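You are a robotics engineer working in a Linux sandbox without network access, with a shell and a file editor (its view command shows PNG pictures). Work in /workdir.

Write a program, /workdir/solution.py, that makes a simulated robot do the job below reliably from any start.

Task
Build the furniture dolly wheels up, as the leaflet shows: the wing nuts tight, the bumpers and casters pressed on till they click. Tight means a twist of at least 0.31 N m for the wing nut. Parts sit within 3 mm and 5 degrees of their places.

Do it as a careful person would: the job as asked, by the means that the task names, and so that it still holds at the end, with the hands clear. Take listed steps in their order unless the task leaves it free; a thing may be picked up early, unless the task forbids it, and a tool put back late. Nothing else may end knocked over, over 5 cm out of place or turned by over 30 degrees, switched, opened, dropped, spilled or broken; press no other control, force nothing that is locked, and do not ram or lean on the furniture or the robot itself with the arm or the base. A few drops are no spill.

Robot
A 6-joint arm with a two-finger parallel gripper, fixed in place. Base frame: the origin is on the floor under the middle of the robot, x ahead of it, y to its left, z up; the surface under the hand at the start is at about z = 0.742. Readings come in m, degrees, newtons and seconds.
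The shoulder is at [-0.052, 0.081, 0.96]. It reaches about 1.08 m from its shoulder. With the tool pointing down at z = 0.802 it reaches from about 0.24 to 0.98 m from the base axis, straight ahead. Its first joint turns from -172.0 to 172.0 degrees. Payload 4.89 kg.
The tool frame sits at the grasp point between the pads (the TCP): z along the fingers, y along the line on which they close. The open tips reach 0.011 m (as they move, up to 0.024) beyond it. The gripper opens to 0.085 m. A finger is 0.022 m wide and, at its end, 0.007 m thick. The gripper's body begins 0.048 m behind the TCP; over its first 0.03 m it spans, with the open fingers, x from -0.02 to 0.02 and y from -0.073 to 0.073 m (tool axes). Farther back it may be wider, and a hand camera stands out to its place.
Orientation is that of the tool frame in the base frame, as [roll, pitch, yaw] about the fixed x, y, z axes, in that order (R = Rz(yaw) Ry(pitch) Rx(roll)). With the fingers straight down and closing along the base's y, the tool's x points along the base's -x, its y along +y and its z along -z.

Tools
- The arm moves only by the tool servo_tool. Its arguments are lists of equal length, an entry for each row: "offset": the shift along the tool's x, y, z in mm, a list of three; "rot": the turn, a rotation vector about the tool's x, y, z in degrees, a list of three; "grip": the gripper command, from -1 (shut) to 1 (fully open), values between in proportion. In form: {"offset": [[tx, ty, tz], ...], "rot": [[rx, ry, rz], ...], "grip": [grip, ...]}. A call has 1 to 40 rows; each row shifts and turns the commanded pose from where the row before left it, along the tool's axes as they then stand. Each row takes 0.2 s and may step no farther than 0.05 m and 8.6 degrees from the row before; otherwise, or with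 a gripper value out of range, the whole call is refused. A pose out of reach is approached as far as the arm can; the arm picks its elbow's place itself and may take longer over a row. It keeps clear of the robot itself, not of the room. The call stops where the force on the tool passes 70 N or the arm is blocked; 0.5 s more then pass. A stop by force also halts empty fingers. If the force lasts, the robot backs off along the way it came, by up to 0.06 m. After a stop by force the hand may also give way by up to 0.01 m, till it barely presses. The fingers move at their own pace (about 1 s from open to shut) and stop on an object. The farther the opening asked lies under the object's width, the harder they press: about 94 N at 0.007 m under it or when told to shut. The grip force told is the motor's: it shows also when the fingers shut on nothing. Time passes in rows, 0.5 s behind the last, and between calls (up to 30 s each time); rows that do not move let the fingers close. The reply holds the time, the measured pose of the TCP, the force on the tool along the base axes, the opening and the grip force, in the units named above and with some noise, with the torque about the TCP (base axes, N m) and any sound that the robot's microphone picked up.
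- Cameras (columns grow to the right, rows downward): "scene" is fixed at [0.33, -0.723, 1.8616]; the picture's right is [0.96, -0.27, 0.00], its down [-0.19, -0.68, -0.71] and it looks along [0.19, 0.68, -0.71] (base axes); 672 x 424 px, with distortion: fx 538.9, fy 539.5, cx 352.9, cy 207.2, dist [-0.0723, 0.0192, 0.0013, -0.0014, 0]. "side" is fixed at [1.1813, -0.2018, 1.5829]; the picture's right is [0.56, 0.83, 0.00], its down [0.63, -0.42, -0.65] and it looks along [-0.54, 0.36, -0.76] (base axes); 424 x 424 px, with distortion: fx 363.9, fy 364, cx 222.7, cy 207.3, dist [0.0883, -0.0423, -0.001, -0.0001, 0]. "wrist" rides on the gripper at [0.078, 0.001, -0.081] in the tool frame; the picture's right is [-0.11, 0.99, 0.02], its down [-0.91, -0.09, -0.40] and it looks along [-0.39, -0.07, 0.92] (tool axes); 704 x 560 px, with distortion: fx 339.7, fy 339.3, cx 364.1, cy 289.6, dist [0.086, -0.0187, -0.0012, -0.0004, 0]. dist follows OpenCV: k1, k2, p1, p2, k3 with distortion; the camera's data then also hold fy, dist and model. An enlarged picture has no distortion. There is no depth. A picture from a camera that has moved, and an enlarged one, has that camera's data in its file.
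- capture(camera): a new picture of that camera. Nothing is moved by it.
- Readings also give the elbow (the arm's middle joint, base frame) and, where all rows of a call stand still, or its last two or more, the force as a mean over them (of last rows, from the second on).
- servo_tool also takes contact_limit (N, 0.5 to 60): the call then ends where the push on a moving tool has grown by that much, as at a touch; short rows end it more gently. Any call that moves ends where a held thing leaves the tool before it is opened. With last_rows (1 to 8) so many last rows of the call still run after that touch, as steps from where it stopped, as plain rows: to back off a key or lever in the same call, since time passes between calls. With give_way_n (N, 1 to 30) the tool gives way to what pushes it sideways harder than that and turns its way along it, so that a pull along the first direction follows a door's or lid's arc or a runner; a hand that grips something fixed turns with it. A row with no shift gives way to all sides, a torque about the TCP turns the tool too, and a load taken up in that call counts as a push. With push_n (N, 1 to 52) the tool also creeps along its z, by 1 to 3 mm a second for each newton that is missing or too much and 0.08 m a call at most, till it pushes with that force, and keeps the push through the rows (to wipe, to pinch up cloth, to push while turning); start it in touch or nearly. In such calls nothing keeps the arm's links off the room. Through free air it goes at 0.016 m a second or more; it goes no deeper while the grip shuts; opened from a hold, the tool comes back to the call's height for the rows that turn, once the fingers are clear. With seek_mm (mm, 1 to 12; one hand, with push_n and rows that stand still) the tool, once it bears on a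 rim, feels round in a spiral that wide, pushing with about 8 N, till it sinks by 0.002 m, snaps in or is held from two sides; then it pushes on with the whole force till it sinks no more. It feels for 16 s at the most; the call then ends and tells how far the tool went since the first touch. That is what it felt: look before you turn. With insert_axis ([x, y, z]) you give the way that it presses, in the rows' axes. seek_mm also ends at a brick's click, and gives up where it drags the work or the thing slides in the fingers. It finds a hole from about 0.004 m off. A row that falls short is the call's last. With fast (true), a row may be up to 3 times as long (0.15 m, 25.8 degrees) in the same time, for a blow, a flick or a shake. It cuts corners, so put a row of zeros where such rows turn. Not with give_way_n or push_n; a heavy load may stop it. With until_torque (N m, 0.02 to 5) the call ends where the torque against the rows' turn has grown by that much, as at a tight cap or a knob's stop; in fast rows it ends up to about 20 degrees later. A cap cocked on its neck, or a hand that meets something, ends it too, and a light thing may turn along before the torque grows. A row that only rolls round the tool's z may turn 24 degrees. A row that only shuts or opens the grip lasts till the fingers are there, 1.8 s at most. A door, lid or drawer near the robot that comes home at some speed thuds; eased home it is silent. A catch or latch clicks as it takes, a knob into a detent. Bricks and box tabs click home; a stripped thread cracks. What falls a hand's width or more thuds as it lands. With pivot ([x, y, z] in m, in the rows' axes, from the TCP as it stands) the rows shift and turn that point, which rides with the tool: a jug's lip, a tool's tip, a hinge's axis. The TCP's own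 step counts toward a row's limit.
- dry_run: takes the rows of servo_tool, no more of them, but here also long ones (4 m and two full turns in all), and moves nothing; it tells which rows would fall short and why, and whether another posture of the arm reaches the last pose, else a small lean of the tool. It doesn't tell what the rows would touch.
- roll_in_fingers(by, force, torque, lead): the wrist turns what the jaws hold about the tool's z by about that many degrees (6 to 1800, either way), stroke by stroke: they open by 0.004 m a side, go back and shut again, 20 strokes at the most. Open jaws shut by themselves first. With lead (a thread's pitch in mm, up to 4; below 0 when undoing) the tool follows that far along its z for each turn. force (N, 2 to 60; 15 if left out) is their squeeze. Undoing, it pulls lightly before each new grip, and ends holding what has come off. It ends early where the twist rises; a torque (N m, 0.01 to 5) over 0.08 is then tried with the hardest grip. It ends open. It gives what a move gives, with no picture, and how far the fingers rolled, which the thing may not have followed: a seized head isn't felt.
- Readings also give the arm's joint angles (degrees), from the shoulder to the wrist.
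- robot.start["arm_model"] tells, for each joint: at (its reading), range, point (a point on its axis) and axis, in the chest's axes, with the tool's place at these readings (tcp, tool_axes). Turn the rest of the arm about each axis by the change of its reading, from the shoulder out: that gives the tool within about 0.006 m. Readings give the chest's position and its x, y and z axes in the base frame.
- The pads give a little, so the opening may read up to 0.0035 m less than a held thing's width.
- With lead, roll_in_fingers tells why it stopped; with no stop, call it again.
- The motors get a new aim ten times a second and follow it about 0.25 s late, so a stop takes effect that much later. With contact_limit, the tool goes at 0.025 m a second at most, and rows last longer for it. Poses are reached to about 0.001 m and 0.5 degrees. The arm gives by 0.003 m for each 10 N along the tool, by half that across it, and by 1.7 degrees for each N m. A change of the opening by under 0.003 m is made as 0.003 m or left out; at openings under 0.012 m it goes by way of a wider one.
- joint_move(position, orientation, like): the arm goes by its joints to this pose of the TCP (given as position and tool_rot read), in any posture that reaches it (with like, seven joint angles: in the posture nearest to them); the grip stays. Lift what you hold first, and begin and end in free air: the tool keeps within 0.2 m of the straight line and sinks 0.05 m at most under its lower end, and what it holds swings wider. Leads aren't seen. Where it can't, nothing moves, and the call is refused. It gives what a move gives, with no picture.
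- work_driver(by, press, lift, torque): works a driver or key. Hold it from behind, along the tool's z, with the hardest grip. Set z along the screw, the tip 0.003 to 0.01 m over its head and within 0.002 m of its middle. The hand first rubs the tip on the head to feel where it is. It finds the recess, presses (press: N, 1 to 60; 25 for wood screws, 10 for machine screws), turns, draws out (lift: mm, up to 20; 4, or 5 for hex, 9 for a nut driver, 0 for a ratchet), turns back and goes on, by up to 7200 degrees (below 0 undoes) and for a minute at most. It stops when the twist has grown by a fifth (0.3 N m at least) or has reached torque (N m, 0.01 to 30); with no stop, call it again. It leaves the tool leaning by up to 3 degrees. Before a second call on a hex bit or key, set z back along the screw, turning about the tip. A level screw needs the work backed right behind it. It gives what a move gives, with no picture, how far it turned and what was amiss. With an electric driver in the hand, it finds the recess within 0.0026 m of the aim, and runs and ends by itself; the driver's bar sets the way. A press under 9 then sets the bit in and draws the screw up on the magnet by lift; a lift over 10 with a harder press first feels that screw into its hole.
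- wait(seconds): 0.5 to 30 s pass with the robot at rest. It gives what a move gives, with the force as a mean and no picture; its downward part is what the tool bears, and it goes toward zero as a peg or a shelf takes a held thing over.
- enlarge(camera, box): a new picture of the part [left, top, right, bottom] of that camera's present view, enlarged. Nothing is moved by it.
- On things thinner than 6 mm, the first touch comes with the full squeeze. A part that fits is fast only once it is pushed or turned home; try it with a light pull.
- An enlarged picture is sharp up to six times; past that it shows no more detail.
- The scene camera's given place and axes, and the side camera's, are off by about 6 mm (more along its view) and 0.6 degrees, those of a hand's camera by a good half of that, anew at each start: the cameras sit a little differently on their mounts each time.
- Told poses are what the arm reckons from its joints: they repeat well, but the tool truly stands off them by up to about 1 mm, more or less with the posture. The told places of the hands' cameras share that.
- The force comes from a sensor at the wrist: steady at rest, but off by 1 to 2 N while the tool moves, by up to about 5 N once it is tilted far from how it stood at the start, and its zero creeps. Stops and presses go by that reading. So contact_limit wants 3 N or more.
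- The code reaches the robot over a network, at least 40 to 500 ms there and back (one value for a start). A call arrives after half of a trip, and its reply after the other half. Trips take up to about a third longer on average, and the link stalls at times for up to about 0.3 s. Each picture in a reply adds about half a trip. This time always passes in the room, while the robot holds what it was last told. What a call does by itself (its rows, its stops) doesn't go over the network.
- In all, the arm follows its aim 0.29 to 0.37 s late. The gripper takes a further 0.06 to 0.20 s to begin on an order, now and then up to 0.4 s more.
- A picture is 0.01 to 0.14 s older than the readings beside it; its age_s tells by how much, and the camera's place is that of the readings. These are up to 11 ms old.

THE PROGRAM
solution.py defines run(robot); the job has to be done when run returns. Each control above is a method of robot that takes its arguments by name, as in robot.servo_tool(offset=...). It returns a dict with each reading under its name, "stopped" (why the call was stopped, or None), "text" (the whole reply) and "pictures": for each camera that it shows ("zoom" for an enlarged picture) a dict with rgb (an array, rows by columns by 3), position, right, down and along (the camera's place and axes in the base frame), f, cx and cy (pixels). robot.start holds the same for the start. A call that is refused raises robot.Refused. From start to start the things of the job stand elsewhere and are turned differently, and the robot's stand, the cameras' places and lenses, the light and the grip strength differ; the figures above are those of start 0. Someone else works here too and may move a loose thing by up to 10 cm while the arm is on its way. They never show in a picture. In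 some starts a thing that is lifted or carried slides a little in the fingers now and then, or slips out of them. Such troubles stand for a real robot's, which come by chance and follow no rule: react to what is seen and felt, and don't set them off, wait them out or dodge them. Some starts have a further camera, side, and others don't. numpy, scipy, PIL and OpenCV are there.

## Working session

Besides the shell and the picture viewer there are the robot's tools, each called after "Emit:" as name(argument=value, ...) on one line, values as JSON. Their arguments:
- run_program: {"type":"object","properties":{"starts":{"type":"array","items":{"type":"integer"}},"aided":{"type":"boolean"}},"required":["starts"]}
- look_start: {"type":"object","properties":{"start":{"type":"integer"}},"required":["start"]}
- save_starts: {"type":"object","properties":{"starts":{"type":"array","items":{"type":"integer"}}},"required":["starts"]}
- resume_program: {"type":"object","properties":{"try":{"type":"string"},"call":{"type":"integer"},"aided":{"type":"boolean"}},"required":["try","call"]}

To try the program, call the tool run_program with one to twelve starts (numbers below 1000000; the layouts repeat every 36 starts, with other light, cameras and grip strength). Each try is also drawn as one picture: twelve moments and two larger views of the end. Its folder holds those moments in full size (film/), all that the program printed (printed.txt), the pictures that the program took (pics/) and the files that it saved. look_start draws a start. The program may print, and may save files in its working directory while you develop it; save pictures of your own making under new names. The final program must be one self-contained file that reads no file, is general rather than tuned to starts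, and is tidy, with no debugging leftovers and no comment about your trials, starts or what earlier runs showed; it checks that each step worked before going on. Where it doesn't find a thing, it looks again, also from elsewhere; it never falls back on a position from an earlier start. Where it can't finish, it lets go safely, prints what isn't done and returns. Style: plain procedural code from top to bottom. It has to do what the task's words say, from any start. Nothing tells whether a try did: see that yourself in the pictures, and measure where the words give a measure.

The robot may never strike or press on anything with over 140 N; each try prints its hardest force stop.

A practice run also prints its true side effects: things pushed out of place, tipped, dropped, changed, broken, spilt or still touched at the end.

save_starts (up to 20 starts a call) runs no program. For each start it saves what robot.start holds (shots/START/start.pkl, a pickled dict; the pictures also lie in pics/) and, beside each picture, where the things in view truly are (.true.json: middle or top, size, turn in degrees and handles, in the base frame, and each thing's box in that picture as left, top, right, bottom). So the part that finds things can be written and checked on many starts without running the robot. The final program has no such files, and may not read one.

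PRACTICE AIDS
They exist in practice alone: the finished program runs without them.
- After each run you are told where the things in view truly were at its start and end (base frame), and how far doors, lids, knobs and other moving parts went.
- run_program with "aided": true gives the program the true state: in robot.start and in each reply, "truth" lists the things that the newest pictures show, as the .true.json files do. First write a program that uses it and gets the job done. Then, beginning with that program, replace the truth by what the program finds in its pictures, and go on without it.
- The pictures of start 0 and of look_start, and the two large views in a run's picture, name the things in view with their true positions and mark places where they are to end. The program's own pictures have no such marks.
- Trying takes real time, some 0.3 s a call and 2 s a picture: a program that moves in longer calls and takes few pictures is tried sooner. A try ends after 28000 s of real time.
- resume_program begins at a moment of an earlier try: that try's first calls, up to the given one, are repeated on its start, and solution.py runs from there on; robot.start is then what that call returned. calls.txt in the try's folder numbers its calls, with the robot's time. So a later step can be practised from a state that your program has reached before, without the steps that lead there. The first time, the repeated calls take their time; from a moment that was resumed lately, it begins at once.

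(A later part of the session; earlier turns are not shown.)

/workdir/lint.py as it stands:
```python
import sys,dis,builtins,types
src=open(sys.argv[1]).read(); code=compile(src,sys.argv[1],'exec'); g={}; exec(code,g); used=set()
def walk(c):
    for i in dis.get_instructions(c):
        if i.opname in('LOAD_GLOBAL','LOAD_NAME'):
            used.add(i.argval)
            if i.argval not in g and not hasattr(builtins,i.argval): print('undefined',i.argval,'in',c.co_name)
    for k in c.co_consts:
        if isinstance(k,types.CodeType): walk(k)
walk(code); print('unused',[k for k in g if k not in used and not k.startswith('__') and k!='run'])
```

Emit:
run_program(starts=[21,30,31,32,33,34,35,57,58,61,62])

```text
start 21: the program ran to its end; ended at 1346 s after 857 calls; force stops 0; side effects: none; picture: runs/055_start21/film.png
truly, at the start (base frame, m): caster batten middle [0.396, 0.442, 0.745], turned 35.0 degrees; caster batten middle [0.287, 0.505, 0.745], turned 26.0 degrees; washer middle [0.585, -0.09, 0.752], turned 143.0 degrees; washer middle [0.642, -0.045, 0.752], turned 129.0 degrees; washer middle [0.702, 0.003, 0.752], turned 129.0 degrees; washer middle [0.761, 0.047, 0.752], turned 109.0 degrees; corner bumper middle [0.199, 0.633, 0.74], turned -155.0 degrees; wing nut middle [0.764, -0.217, 0.743], turned -60.0 degrees; caster middle [0.543, -0.036, 0.768], turned -42.0 degrees; corner bumper middle [0.243, 0.55, 0.74], turned -2.0 degrees; wing nut middle [0.717, -0.23, 0.743], turned 18.0 degrees; caster middle [0.402, 0.094, 0.747], turned 132.0 degrees; corner bumper middle [0.341, 0.689, 0.74], turned -59.0 degrees; wing nut middle [0.486, -0.064, 0.743], turned 94.0 degrees; caster middle [0.823, 0.154, 0.747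], turned 55.0 degrees; corner bumper middle [0.504, 0.592, 0.74], turned 106.0 degrees
truly, at the end (base frame, m): caster batten middle [0.463, 0.224, 0.761], turned -57.0 degrees; caster batten middle [0.559, 0.287, 0.761], turned -56.0 degrees; washer middle [0.534, 0.324, 0.773], turned 179.0 degrees; washer middle [0.439, 0.26, 0.773], turned 173.0 degrees; washer middle [0.583, 0.25, 0.773], turned 139.0 degrees; washer middle [0.487, 0.186, 0.773], turned 118.0 degrees; corner bumper middle [0.516, 0.061, 0.757], turned 138.0 degrees; wing nut middle [0.488, 0.186, 0.784], turned -155.0 degrees; caster middle [0.627, 0.185, 0.787], turned -56.0 degrees; corner bumper middle [0.688, 0.176, 0.757], turned -68.0 degrees; wing nut middle [0.438, 0.26, 0.784], turned -139.0 degrees; caster middle [0.531, 0.121, 0.787], turned -56.0 degrees; corner bumper middle [0.334, 0.334, 0.757], turned -135.0 degrees; wing nut middle [0.534, 0.324, 0.784], turned 72.0 degrees; caster middle [0.495, 0.384, 0.787], turned -56.0 degrees; corner bumper middle [0.506, 0.449, 0.757], turned 60.0 degrees
The dolly is built.

start 30: the program ran to its end; ended at 1469 s after 937 calls; force stops 0; side effects: none; picture: runs/055_start30/film.png
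truly, at the start (base frame, m): caster batten middle [0.033, 0.65, 0.761], turned 55.0 degrees; caster batten middle [0.022, 0.777, 0.761], turned 46.0 degrees; washer middle [0.456, 0.227, 0.769], turned -12.0 degrees; washer middle [0.495, 0.299, 0.769], turned -24.0 degrees; washer middle [0.536, 0.37, 0.769], turned -51.0 degrees; washer middle [0.577, 0.445, 0.769], turned 148.0 degrees; corner bumper middle [-0.271, 0.731, 0.755], turned -175.0 degrees; wing nut middle [0.647, 0.201, 0.759], turned -77.0 degrees; caster middle [0.271, 0.292, 0.763], turned -98.0 degrees; corner bumper middle [-0.07, 0.792, 0.755], turned -122.0 degrees; wing nut middle [0.578, 0.28, 0.767], turned 112.0 degrees; caster middle [0.485, 0.591, 0.763], turned 83.0 degrees; corner bumper middle [0.107, 0.961, 0.755], turned -66.0 degrees; wing nut middle [0.607, 0.105, 0.759], turned 97.0 degrees; caster middle [0.609, 0.638, 0.763], turned 119.0 degrees; corner bumper middle [0.002, 0.874, 0.755], turned -86.0 degrees
truly, at the end (base frame, m): caster batten middle [0.269, 0.576, 0.779], turned -32.0 degrees; caster batten middle [0.201, 0.466, 0.779], turned -32.0 degrees; washer middle [0.227, 0.6, 0.792], turned 39.0 degrees; washer middle [0.159, 0.492, 0.792], turned 29.0 degrees; washer middle [0.311, 0.549, 0.792], turned -31.0 degrees; washer middle [0.244, 0.44, 0.792], turned 164.0 degrees; corner bumper middle [0.451, 0.522, 0.774], turned 84.0 degrees; wing nut middle [0.311, 0.549, 0.804], turned 159.0 degrees; caster middle [0.385, 0.504, 0.807], turned -32.0 degrees; corner bumper middle [0.33, 0.327, 0.774], turned 173.0 degrees; wing nut middle [0.16, 0.492, 0.804], turned -8.0 degrees; caster middle [0.317, 0.394, 0.807], turned -32.0 degrees; corner bumper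 middle [0.02, 0.518, 0.774], turned -59.0 degrees; wing nut middle [0.227, 0.601, 0.804], turned -6.0 degrees; caster middle [0.159, 0.643, 0.807], turned -31.0 degrees; corner bumper middle [0.141, 0.713, 0.774], turned -58.0 degrees
Trying again: the nut is not where it was seen.
The dolly is built.

start 31: the program ran to its end; ended at 3788 s after 1466 calls; force stops 0; side effects: dolly caster3 on the floor; picture: runs/055_start31/film.png
truly, at the start (base frame, m): caster batten middle [0.507, 0.521, 0.745], turned 26.0 degrees; caster batten middle [0.457, 0.603, 0.745], turned 18.0 degrees; washer middle [0.734, -0.017, 0.753], turned -56.0 degrees; washer middle [0.801, 0.024, 0.753], turned -50.0 degrees; washer middle [0.866, 0.063, 0.753], turned -67.0 degrees; washer middle [0.933, 0.103, 0.753], turned 137.0 degrees; corner bumper middle [0.518, 0.772, 0.74], turned 56.0 degrees; wing nut middle [0.789, -0.157, 0.743], turned -146.0 degrees; caster middle [0.518, 0.268, 0.748], turned 151.0 degrees; corner bumper middle [0.387, 0.697, 0.74], turned 77.0 degrees; wing nut middle [0.886, -0.092, 0.743], turned 156.0 degrees; caster middle [0.876, 0.356, 0.748], turned 94.0 degrees; corner bumper middle [0.267, 0.737, 0.74], turned -26.0 degrees; wing nut middle [0.922, 0.269, 0.743], turned 21.0 degrees; caster middle [0.614, 0.079, 0.748], turned -61.0 degrees; corner bumper middle [0.728, 0.785, 0.74], turned -127.0 degrees
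truly, at the end (base frame, m): caster batten middle [0.724, 0.362, 0.763], turned -60.0 degrees; caster batten middle [0.62, 0.301, 0.763], turned -60.0 degrees; washer middle [0.7, 0.402, 0.774], turned -17.0 degrees; washer middle [0.596, 0.342, 0.774], turned -9.0 degrees; washer middle [0.748, 0.321, 0.774], turned -57.0 degrees; washer middle [0.643, 0.261, 0.774], turned 158.0 degrees; corner bumper middle [0.68, 0.533, 0.758], turned 46.0 degrees; wing nut middle [0.701, 0.402, 0.786], turned 30.0 degrees; caster middle [0.788, 0.251, 0.789], turned -59.0 degrees; corner bumper middle [0.664, 0.129, 0.758], turned 17.0 degrees; wing nut middle [0.596, 0.341, 0.786], turned 34.0 degrees; caster middle [0.684, 0.19, 0.789], turned -60.0 degrees; corner bumper middle [0.851, 0.237, 0.758], turned -76.0 degrees; wing nut middle [0.747, 0.321, 0.786], turned -160.0 degrees; caster middle [0.155, 0.581, 0.008], turned -64.0 degrees; corner bumper middle [0.493, 0.426, 0.758], turned -136.0 degrees
Trying again: the caster slipped out of the fingers.
Trying again: the caster is not on its place.
Trying again: the caster slipped out of the fingers.
Trying again: the caster slipped out of the fingers.
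Trying again: the caster is not where it was seen.
Trying again: the fingertips missed the caster.
Trying again: the caster is not where it was seen.
Trying again: the fingertips missed the caster.
Trying again: the caster is not where it was seen.
Trying again: the fingertips missed the caster.
Trying again: the caster is not where it was seen.
Trying again: the fingers did not shut on the caster.
Trying again: the fingertips missed the caster.
Trying again: the fingertips missed the caster.
Trying again: the fingertips missed the caster.
Trying again: the fingertips missed the caster.
Trying again: the fingertips missed the caster.
Trying again: the fingertips missed the caster.
Trying again: the caster is not where it was seen.
Trying again: the fingertips missed the caster.
Trying again: the fingertips missed the caster.
Trying again: the fingertips missed the caster.
Trying again: the fingertips missed the caster.
Trying again: the fingertips missed the caster.
Trying again: the fingertips missed the caster.
Trying again: the fingertips missed the caster.
Trying again: the caster is not where it was seen.
Trying again: the fingertips missed the caster.
Trying again: the fingertips missed the caster.
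Trying again: the fingertips missed the caster.
Trying again: the fingertips missed the caster.
Trying again: the caster is not where it was seen.
Giving up: too many attempts with the casters.
Not done: 2 x caster.

start 32: the program ran to its end; ended at 1212 s after 844 calls; force stops 0; side effects: none; picture: runs/055_start32/film.png
truly, at the start (base frame, m): caster batten middle [0.498, 0.651, 0.756], turned 23.0 degrees; caster batten middle [0.442, 0.737, 0.756], turned 24.0 degrees; washer middle [0.7, 0.091, 0.764], turned -46.0 degrees; washer middle [0.765, 0.127, 0.764], turned -85.0 degrees; washer middle [0.833, 0.163, 0.764], turned 119.0 degrees; washer middle [0.899, 0.199, 0.764], turned 120.0 degrees; corner bumper middle [0.339, 0.801, 0.752], turned -63.0 degrees; wing nut middle [0.849, -0.003, 0.754], turned -81.0 degrees; caster middle [0.7, -0.036, 0.759], turned -151.0 degrees; corner bumper middle [0.254, 0.735, 0.752], turned -5.0 degrees; wing nut middle [0.856, 0.347, 0.754], turned 36.0 degrees; caster middle [0.733, 0.188, 0.78], turned -61.0 degrees; corner bumper middle [0.396, 0.948, 0.752], turned 156.0 degrees; wing nut middle [0.898, 0.024, 0.754], turned 28.0 degrees; caster middle [0.993, 0.437, 0.759], turned 119.0 degrees; corner bumper middle [0.446, 0.857, 0.752], turned -42.0 degrees
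truly, at the end (base frame, m): caster batten middle [0.652, 0.432, 0.773], turned 98.0 degrees; caster batten middle [0.537, 0.417, 0.773], turned 97.0 degrees; washer middle [0.647, 0.477, 0.784], turned -18.0 degrees; washer middle [0.531, 0.461, 0.784], turned -19.0 degrees; washer middle [0.659, 0.387, 0.784], turned 130.0 degrees; washer middle [0.542, 0.371, 0.784], turned 141.0 degrees; corner bumper middle [0.513, 0.246, 0.769], turned -104.0 degrees; wing nut middle [0.647, 0.477, 0.796], turned -100.0 degrees; caster middle [0.553, 0.294, 0.799], turned -83.0 degrees; corner bumper middle [0.72, 0.274, 0.769], turned -59.0 degrees; wing nut middle [0.659, 0.387, 0.796], turned -119.0 degrees; caster middle [0.669, 0.31, 0.799], turned -82.0 degrees; corner bumper middle [0.469, 0.575, 0.769], turned 122.0 degrees; wing nut middle [0.531, 0.462, 0.796], turned -94.0 degrees; caster middle [0.522, 0.533, 0.799], turned -83.0 degrees; corner bumper middle [0.677, 0.603, 0.769], turned -64.0 degrees
Trying again: the hand has no free way.
The dolly is built.

start 33: the program ran to its end; ended at 1231 s after 524 calls; force stops 0; side effects: none; picture: runs/055_start33/film.png
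truly, at the start (base frame, m): caster batten middle [0.367, 0.679, 0.751], turned 43.0 degrees; caster batten middle [0.458, 0.942, 0.751], turned 145.0 degrees; washer middle [0.735, 0.121, 0.76], turned 122.0 degrees; washer middle [0.801, 0.181, 0.76], turned -60.0 degrees; washer middle [0.863, 0.241, 0.76], turned 137.0 degrees; washer middle [0.924, 0.301, 0.76], turned -45.0 degrees; corner bumper middle [0.272, 0.744, 0.746], turned 148.0 degrees; wing nut middle [1.027, 0.182, 0.749], turned 22.0 degrees; caster middle [0.565, 0.244, 0.754], turned -4.0 degrees; corner bumper middle [0.385, 0.82, 0.746], turned 85.0 degrees; wing nut middle [1.062, 0.25, 0.749], turned -110.0 degrees; caster middle [0.744, 0.238, 0.778], turned -46.0 degrees; corner bumper middle [0.174, 0.806, 0.746], turned -160.0 degrees; wing nut middle [0.826, 0.002, 0.749], turned -48.0 degrees; caster middle [1.021, 0.412, 0.754], turned 6.0 degrees; corner bumper middle [0.289, 0.96, 0.746], turned 145.0 degrees
truly, at the end (base frame, m): caster batten middle [0.635, 0.533, 0.771], turned -46.0 degrees; caster batten middle [0.458, 0.942, 0.751], turned 145.0 degrees; washer middle [0.735, 0.121, 0.76], turned 122.0 degrees; washer middle [0.801, 0.181, 0.76], turned -60.0 degrees; washer middle [0.863, 0.241, 0.76], turned 137.0 degrees; washer middle [0.924, 0.301, 0.76], turned -45.0 degrees; corner bumper middle [0.806, 0.433, 0.765], turned 112.0 degrees; wing nut middle [1.027, 0.182, 0.749], turned 22.0 degrees; caster middle [0.565, 0.244, 0.754], turned -4.0 degrees; corner bumper middle [0.541, 0.707, 0.765], turned 70.0 degrees; wing nut middle [1.062, 0.25, 0.749], turned -110.0 degrees; caster middle [0.744, 0.238, 0.778], turned -46.0 degrees; corner bumper middle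 [0.633, 0.266, 0.765], turned 135.0 degrees; wing nut middle [0.826, 0.002, 0.749], turned -48.0 degrees; caster middle [1.021, 0.412, 0.754], turned 6.0 degrees; corner bumper middle [0.368, 0.541, 0.765], turned 120.0 degrees
Trying again: the batten is not where it was seen.
No batten is found that the hand can take.
Not done: 1 x batten, 4 x washer, 4 x nut, 4 x caster.

start 34: the program ran to its end; ended at 1306 s after 882 calls; force stops 0; side effects: none; picture: runs/055_start34/film.png
truly, at the start (base frame, m): caster batten middle [0.241, 0.734, 0.759], turned 51.0 degrees; caster batten middle [0.143, 0.745, 0.759], turned 59.0 degrees; washer middle [0.587, 0.26, 0.767], turned 135.0 degrees; washer middle [0.641, 0.313, 0.767], turned 132.0 degrees; washer middle [0.696, 0.37, 0.767], turned 122.0 degrees; washer middle [0.752, 0.426, 0.767], turned 149.0 degrees; corner bumper middle [-0.011, 0.73, 0.755], turned -94.0 degrees; wing nut middle [0.902, 0.299, 0.758], turned -13.0 degrees; caster middle [0.43, 0.349, 0.762], turned 149.0 degrees; corner bumper middle [0.007, 0.897, 0.755], turned 144.0 degrees; wing nut middle [0.717, 0.133, 0.758], turned -126.0 degrees; caster middle [0.591, 0.365, 0.784], turned -34.0 degrees; corner bumper middle [0.33, 0.949, 0.755], turned -29.0 degrees; wing nut middle [0.907, 0.387, 0.758], turned 155.0 degrees; caster middle [0.646, 0.421, 0.784], turned -45.0 degrees; corner bumper middle [0.209, 0.955, 0.755], turned -98.0 degrees
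truly, at the end (base frame, m): caster batten middle [0.41, 0.558, 0.777], turned 131.0 degrees; caster batten middle [0.501, 0.637, 0.777], turned 131.0 degrees; washer middle [0.47, 0.672, 0.789], turned 168.0 degrees; washer middle [0.379, 0.592, 0.789], turned -161.0 degrees; washer middle [0.532, 0.602, 0.789], turned 177.0 degrees; washer middle [0.441, 0.522, 0.789], turned 175.0 degrees; corner bumper middle [0.65, 0.539, 0.772], turned -152.0 degrees; wing nut middle [0.532, 0.602, 0.8], turned -114.0 degrees; caster middle [0.42, 0.729, 0.804], turned -49.0 degrees; corner bumper middle [0.487, 0.396, 0.772], turned 87.0 degrees; wing nut middle [0.47, 0.672, 0.8], turned 83.0 degrees; caster middle [0.585, 0.54, 0.804], turned -48.0 degrees; corner bumper middle [0.261, 0.655, 0.772], turned -27.0 degrees; wing nut middle [0.441, 0.522, 0.8], turned 61.0 degrees; caster middle [0.494, 0.461, 0.804], turned -49.0 degrees; corner bumper middle [0.424, 0.798, 0.772], turned -118.0 degrees
The dolly is built.

start 35: the program ran to its end; ended at 1852 s after 942 calls; force stops 0; side effects: none; picture: runs/055_start35/film.png
truly, at the start (base frame, m): caster batten middle [0.427, 0.667, 0.76], turned 24.0 degrees; caster batten middle [0.252, 0.669, 0.76], turned 20.0 degrees; washer middle [0.6, 0.077, 0.768], turned -33.0 degrees; washer middle [0.658, 0.132, 0.768], turned -31.0 degrees; washer middle [0.718, 0.185, 0.768], turned -45.0 degrees; washer middle [0.773, 0.239, 0.768], turned 133.0 degrees; corner bumper middle [0.395, 0.886, 0.755], turned 24.0 degrees; wing nut middle [0.735, 0.103, 0.766], turned 53.0 degrees; caster middle [0.766, -0.032, 0.763], turned -20.0 degrees; corner bumper middle [0.242, 0.75, 0.755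], turned 66.0 degrees; wing nut middle [0.947, 0.191, 0.758], turned -71.0 degrees; caster middle [0.465, 0.195, 0.763], turned 166.0 degrees; corner bumper middle [0.111, 0.692, 0.755], turned -117.0 degrees; wing nut middle [0.839, 0.061, 0.758], turned -45.0 degrees; caster middle [0.719, 0.468, 0.763], turned 84.0 degrees; corner bumper middle [0.283, 0.839, 0.755], turned -142.0 degrees
truly, at the end (base frame, m): caster batten middle [0.448, 0.391, 0.778], turned -52.0 degrees; caster batten middle [0.545, 0.467, 0.778], turned -52.0 degrees; washer middle [0.517, 0.504, 0.789], turned 4.0 degrees; washer middle [0.42, 0.429, 0.789], turned 8.0 degrees; washer middle [0.575, 0.429, 0.789], turned -10.0 degrees; washer middle [0.478, 0.354, 0.789], turned 145.0 degrees; corner bumper middle [0.304, 0.499, 0.773], turned 12.0 degrees; wing nut middle [0.42, 0.429, 0.801], turned 145.0 degrees; caster middle [0.625, 0.365, 0.804], turned -52.0 degrees; corner bumper middle [0.517, 0.225, 0.773], turned 14.0 degrees; wing nut middle [0.478, 0.354, 0.801], turned 141.0 degrees; caster middle [0.528, 0.288, 0.804], turned -52.0 degrees; corner bumper middle [0.69, 0.359, 0.773], turned 171.0 degrees; wing nut middle [0.575, 0.429, 0.801], turned 139.0 degrees; caster middle [0.469, 0.564, 0.804], turned -52.0 degrees; corner bumper middle [0.477, 0.634, 0.773], turned -116.0 degrees
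The dolly is built.

start 57: the program ran to its end; ended at 1632 s after 907 calls; force stops 0; side effects: none; picture: runs/055_start57/film.png
truly, at the start (base frame, m): caster batten middle [0.396, 0.442, 0.745], turned 35.0 degrees; caster batten middle [0.287, 0.505, 0.745], turned 26.0 degrees; washer middle [0.585, -0.09, 0.752], turned 143.0 degrees; washer middle [0.642, -0.045, 0.752], turned 129.0 degrees; washer middle [0.702, 0.003, 0.752], turned 129.0 degrees; washer middle [0.761, 0.047, 0.752], turned 109.0 degrees; corner bumper middle [0.199, 0.633, 0.74], turned -155.0 degrees; wing nut middle [0.764, -0.217, 0.743], turned -60.0 degrees; caster middle [0.543, -0.036, 0.768], turned -42.0 degrees; corner bumper middle [0.243, 0.55, 0.74], turned -2.0 degrees; wing nut middle [0.717, -0.23, 0.743], turned 18.0 degrees; caster middle [0.402, 0.094, 0.747], turned 134.0 degrees; corner bumper middle [0.341, 0.689, 0.74], turned -59.0 degrees; wing nut middle [0.486, -0.064, 0.743], turned 94.0 degrees; caster middle [0.832, 0.147, 0.747], turned 52.0 degrees; corner bumper middle [0.504, 0.592, 0.74], turned 106.0 degrees
truly, at the end (base frame, m): caster batten middle [0.557, 0.285, 0.761], turned -57.0 degrees; caster batten middle [0.461, 0.222, 0.761], turned -57.0 degrees; washer middle [0.533, 0.323, 0.773], turned -177.0 degrees; washer middle [0.436, 0.26, 0.773], turned -139.0 degrees; washer middle [0.582, 0.248, 0.773], turned 144.0 degrees; washer middle [0.486, 0.185, 0.773], turned 122.0 degrees; corner bumper middle [0.512, 0.06, 0.757], turned 139.0 degrees; wing nut middle [0.485, 0.185, 0.784], turned -161.0 degrees; caster middle [0.624, 0.183, 0.787], turned -57.0 degrees; corner bumper middle [0.686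, 0.173, 0.757], turned -60.0 degrees; wing nut middle [0.436, 0.26, 0.784], turned -151.0 degrees; caster middle [0.528, 0.12, 0.787], turned -56.0 degrees; corner bumper middle [0.333, 0.335, 0.757], turned -136.0 degrees; wing nut middle [0.533, 0.323, 0.784], turned 67.0 degrees; caster middle [0.494, 0.383, 0.787], turned -57.0 degrees; corner bumper middle [0.506, 0.448, 0.757], turned 95.0 degrees
Trying again: the batten is not where it was seen.
Trying again: the washer slipped out of the fingers.
Trying again: the washer is not on its place.
Trying again: the fingers did not shut on the washer.
Trying again: the fingers did not shut on the washer.
The dolly is built.

start 58: the program ran to its end; ended at 1406 s after 927 calls; force stops 0; side effects: none; picture: runs/055_start58/film.png
truly, at the start (base frame, m): caster batten middle [0.284, 0.672, 0.75], turned 46.0 degrees; caster batten middle [0.228, 0.712, 0.75], turned 43.0 degrees; washer middle [0.65, 0.221, 0.758], turned 131.0 degrees; washer middle [0.703, 0.275, 0.758], turned -65.0 degrees; washer middle [0.758, 0.332, 0.758], turned 152.0 degrees; washer middle [0.812, 0.389, 0.758], turned 144.0 degrees; corner bumper middle [0.329, 0.896, 0.745], turned -124.0 degrees; wing nut middle [0.805, 0.094, 0.748], turned -16.0 degrees; caster middle [0.598, 0.271, 0.774], turned -45.0 degrees; corner bumper middle [0.031, 0.794, 0.745], turned 65.0 degrees; wing nut middle [0.917, 0.396, 0.748], turned -117.0 degrees; caster middle [0.927, 0.524, 0.752], turned -175.0 degrees; corner bumper middle [0.157, 0.816, 0.745], turned -58.0 degrees; wing nut middle [0.834, 0.153, 0.748], turned -119.0 degrees; caster middle [0.912, 0.226, 0.752], turned -115.0 degrees; corner bumper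 middle [0.057, 0.705, 0.745], turned 77.0 degrees
truly, at the end (base frame, m): caster batten middle [0.519, 0.577, 0.767], turned -47.0 degrees; caster batten middle [0.432, 0.494, 0.767], turned -47.0 degrees; washer middle [0.487, 0.611, 0.779], turned -166.0 degrees; washer middle [0.4, 0.527, 0.779], turned -20.0 degrees; washer middle [0.552, 0.542, 0.779], turned 171.0 degrees; washer middle [0.463, 0.459, 0.779], turned 142.0 degrees; corner bumper middle [0.279, 0.585, 0.762], turned -127.0 degrees; wing nut middle [0.487, 0.61, 0.791], turned 130.0 degrees; caster middle [0.607, 0.484, 0.794], turned -46.0 degrees; corner bumper middle [0.515, 0.336, 0.762], turned -1.0 degrees; wing nut middle [0.464, 0.459, 0.791], turned -70.0 degrees; caster middle [0.349, 0.582, 0.794], turned -47.0 degrees; corner bumper middle [0.436, 0.734, 0.762], turned -84.0 degrees; wing nut middle [0.399, 0.527, 0.791], turned -53.0 degrees; caster middle [0.52, 0.401, 0.794], turned -47.0 degrees; corner bumper middle [0.672, 0.485, 0.762], turned 28.0 degrees
The dolly is built.

start 61: the program ran to its end; ended at 1761 s after 866 calls; force stops 0; side effects: none; picture: runs/055_start61/film.png
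truly, at the start (base frame, m): caster batten middle [0.502, 0.623, 0.751], turned 34.0 degrees; caster batten middle [0.361, 0.63, 0.751], turned 44.0 degrees; washer middle [0.668, 0.039, 0.759], turned 143.0 degrees; washer middle [0.733, 0.083, 0.759], turned 124.0 degrees; washer middle [0.795, 0.126, 0.759], turned 149.0 degrees; washer middle [0.859, 0.169, 0.759], turned 140.0 degrees; corner bumper middle [0.218, 0.739, 0.747], turned -50.0 degrees; wing nut middle [0.759, 0.016, 0.757], turned -73.0 degrees; caster middle [0.887, 0.325, 0.754], turned -166.0 degrees; corner bumper middle [0.308, 0.794, 0.747], turned 173.0 degrees; wing nut middle [0.959, 0.072, 0.749], turned -21.0 degrees; caster middle [0.692, 0.141, 0.775], turned -56.0 degrees; corner bumper middle [0.561, 0.843, 0.747], turned -8.0 degrees; wing nut middle [0.844, -0.056, 0.749], turned 102.0 degrees; caster middle [0.756, 0.184, 0.775], turned -60.0 degrees; corner bumper middle [0.389, 0.827, 0.747], turned 15.0 degrees
truly, at the end (base frame, m): caster batten middle [0.524, 0.336, 0.769], turned -57.0 degrees; caster batten middle [0.624, 0.402, 0.769], turned -56.0 degrees; washer middle [0.598, 0.441, 0.78], turned -173.0 degrees; washer middle [0.499, 0.375, 0.78], turned 177.0 degrees; washer middle [0.649, 0.364, 0.78], turned -164.0 degrees; washer middle [0.551, 0.298, 0.78], turned 150.0 degrees; corner bumper middle [0.757, 0.287, 0.764], turned -99.0 degrees; wing nut middle [0.598, 0.441, 0.792], turned -74.0 degrees; caster middle [0.457, 0.436, 0.795], turned -57.0 degrees; corner bumper middle [0.579, 0.168, 0.764], turned 117.0 degrees; wing nut middle [0.55, 0.298, 0.792], turned -88.0 degrees; caster middle [0.694, 0.297, 0.795], turned -56.0 degrees; corner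 bumper middle [0.391, 0.452, 0.764], turned 0.0 degrees; wing nut middle [0.65, 0.364, 0.792], turned 101.0 degrees; caster middle [0.594, 0.23, 0.795], turned -56.0 degrees; corner bumper middle [0.569, 0.57, 0.764], turned -9.0 degrees
Trying again: the bumper slipped out of the fingers.
Trying again: the bumper is not on its place.
The dolly is built.

start 62: the program ran to its end; ended at 1453 s after 851 calls; force stops 0; side effects: none; picture: runs/055_start62/film.png
truly, at the start (base frame, m): caster batten middle [0.165, 0.598, 0.759], turned 53.0 degrees; caster batten middle [0.096, 0.663, 0.759], turned 42.0 degrees; washer middle [0.514, 0.127, 0.767], turned -46.0 degrees; washer middle [0.567, 0.179, 0.767], turned -46.0 degrees; washer middle [0.621, 0.231, 0.767], turned -46.0 degrees; washer middle [0.675, 0.283, 0.767], turned -46.0 degrees; corner bumper middle [-0.059, 0.755, 0.754], turned 45.0 degrees; wing nut middle [0.564, 0.1, 0.765], turned 68.0 degrees; caster middle [0.466, 0.176, 0.782], turned -46.0 degrees; corner bumper middle [0.178, 0.841, 0.754], turned 173.0 degrees; wing nut middle [0.742, 0.158, 0.757], turned 7.0 degrees; caster middle [0.633, 0.016, 0.762], turned -109.0 degrees; corner bumper middle [0.241, 0.929, 0.754], turned 150.0 degrees; wing nut middle [0.69, 0.472, 0.757], turned 46.0 degrees; caster middle [0.844, 0.295, 0.762], turned 25.0 degrees; corner bumper middle [0.389, 0.689, 0.754], turned 163.0 degrees
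truly, at the end (base frame, m): caster batten middle [0.402, 0.5, 0.776], turned -46.0 degrees; caster batten middle [0.319, 0.42, 0.776], turned -46.0 degrees; washer middle [0.37, 0.533, 0.787], turned 19.0 degrees; washer middle [0.288, 0.452, 0.787], turned 4.0 degrees; washer middle [0.433, 0.469, 0.787], turned -32.0 degrees; washer middle [0.35, 0.389, 0.787], turned -33.0 degrees; corner bumper middle [0.4, 0.27, 0.771], turned -21.0 degrees; wing nut middle [0.287, 0.453, 0.798], turned -63.0 degrees; caster middle [0.487, 0.412, 0.801], turned -46.0 degrees; corner bumper middle [0.321, 0.651, 0.771], turned 159.0 degrees; wing nut middle [0.433, 0.469, 0.798], turned -84.0 degrees; caster middle [0.404, 0.331, 0.801], turned -46.0 degrees; corner bumper middle [0.171, 0.507, 0.771], turned 134.0 degrees; wing nut middle [0.35, 0.388, 0.798], turned -87.0 degrees; caster middle [0.238, 0.504, 0.801], turned -46.0 degrees; corner bumper middle [0.549, 0.414, 0.771], turned 126.0 degrees
Trying again: the caster is not where it was seen.
The dolly is built.
```

```bash
cd /workdir && ls src && wc src/* && cat mk.sh && ls runs/055_start33 && ls runs/055_start33/pics | wc -l && cat runs/055_start33/printed.txt
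```

```text
a_head.py
b_models.py
c_vision.py
d_arm.py
e_deck.py
f_survey.py
g_plan.py
h_work.py
i_main.py
  102   364  2500 src/a_head.py
  173  1418 10037 src/b_models.py
  211  1513 11089 src/c_vision.py
  173   994  8394 src/d_arm.py
   98   586  4765 src/e_deck.py
  359  2438 18041 src/f_survey.py
  300  2499 16660 src/g_plan.py
  427  2887 21359 src/h_work.py
  142   690  5835 src/i_main.py
 1985 13389 98680 total
#!/bin/bash
# mk.sh [checkpoint] : debug build;  mk.sh final : final build
cd /workdir
python3 - "$1" <<'P'
import sys,glob
parts=[open(f).read().strip('\n') for f in sorted(glob.glob('src/[a-z]_*.py'))]
s='\n\n\n'.join(parts)+'\n'
if sys.argv[1]=='final': s=''.join(l for l in s.splitlines(True) if not l.rstrip().endswith('#D'))
else:
    s+=open('debug.py').read()
    if sys.argv[1]: s=s.replace('\nRESUME = None',"\nRESUME = '/workdir/%s'"%sys.argv[1])
open('solution.py','w').write(s)
P
python3 lint.py solution.py; wc -l solution.py
calls.txt
film
film.png
pics
printed.txt
solution.py
552
Trying again: the batten is not where it was seen.
No batten is found that the hand can take.
Not done: 1 x batten, 4 x washer, 4 x nut, 4 x caster.
```

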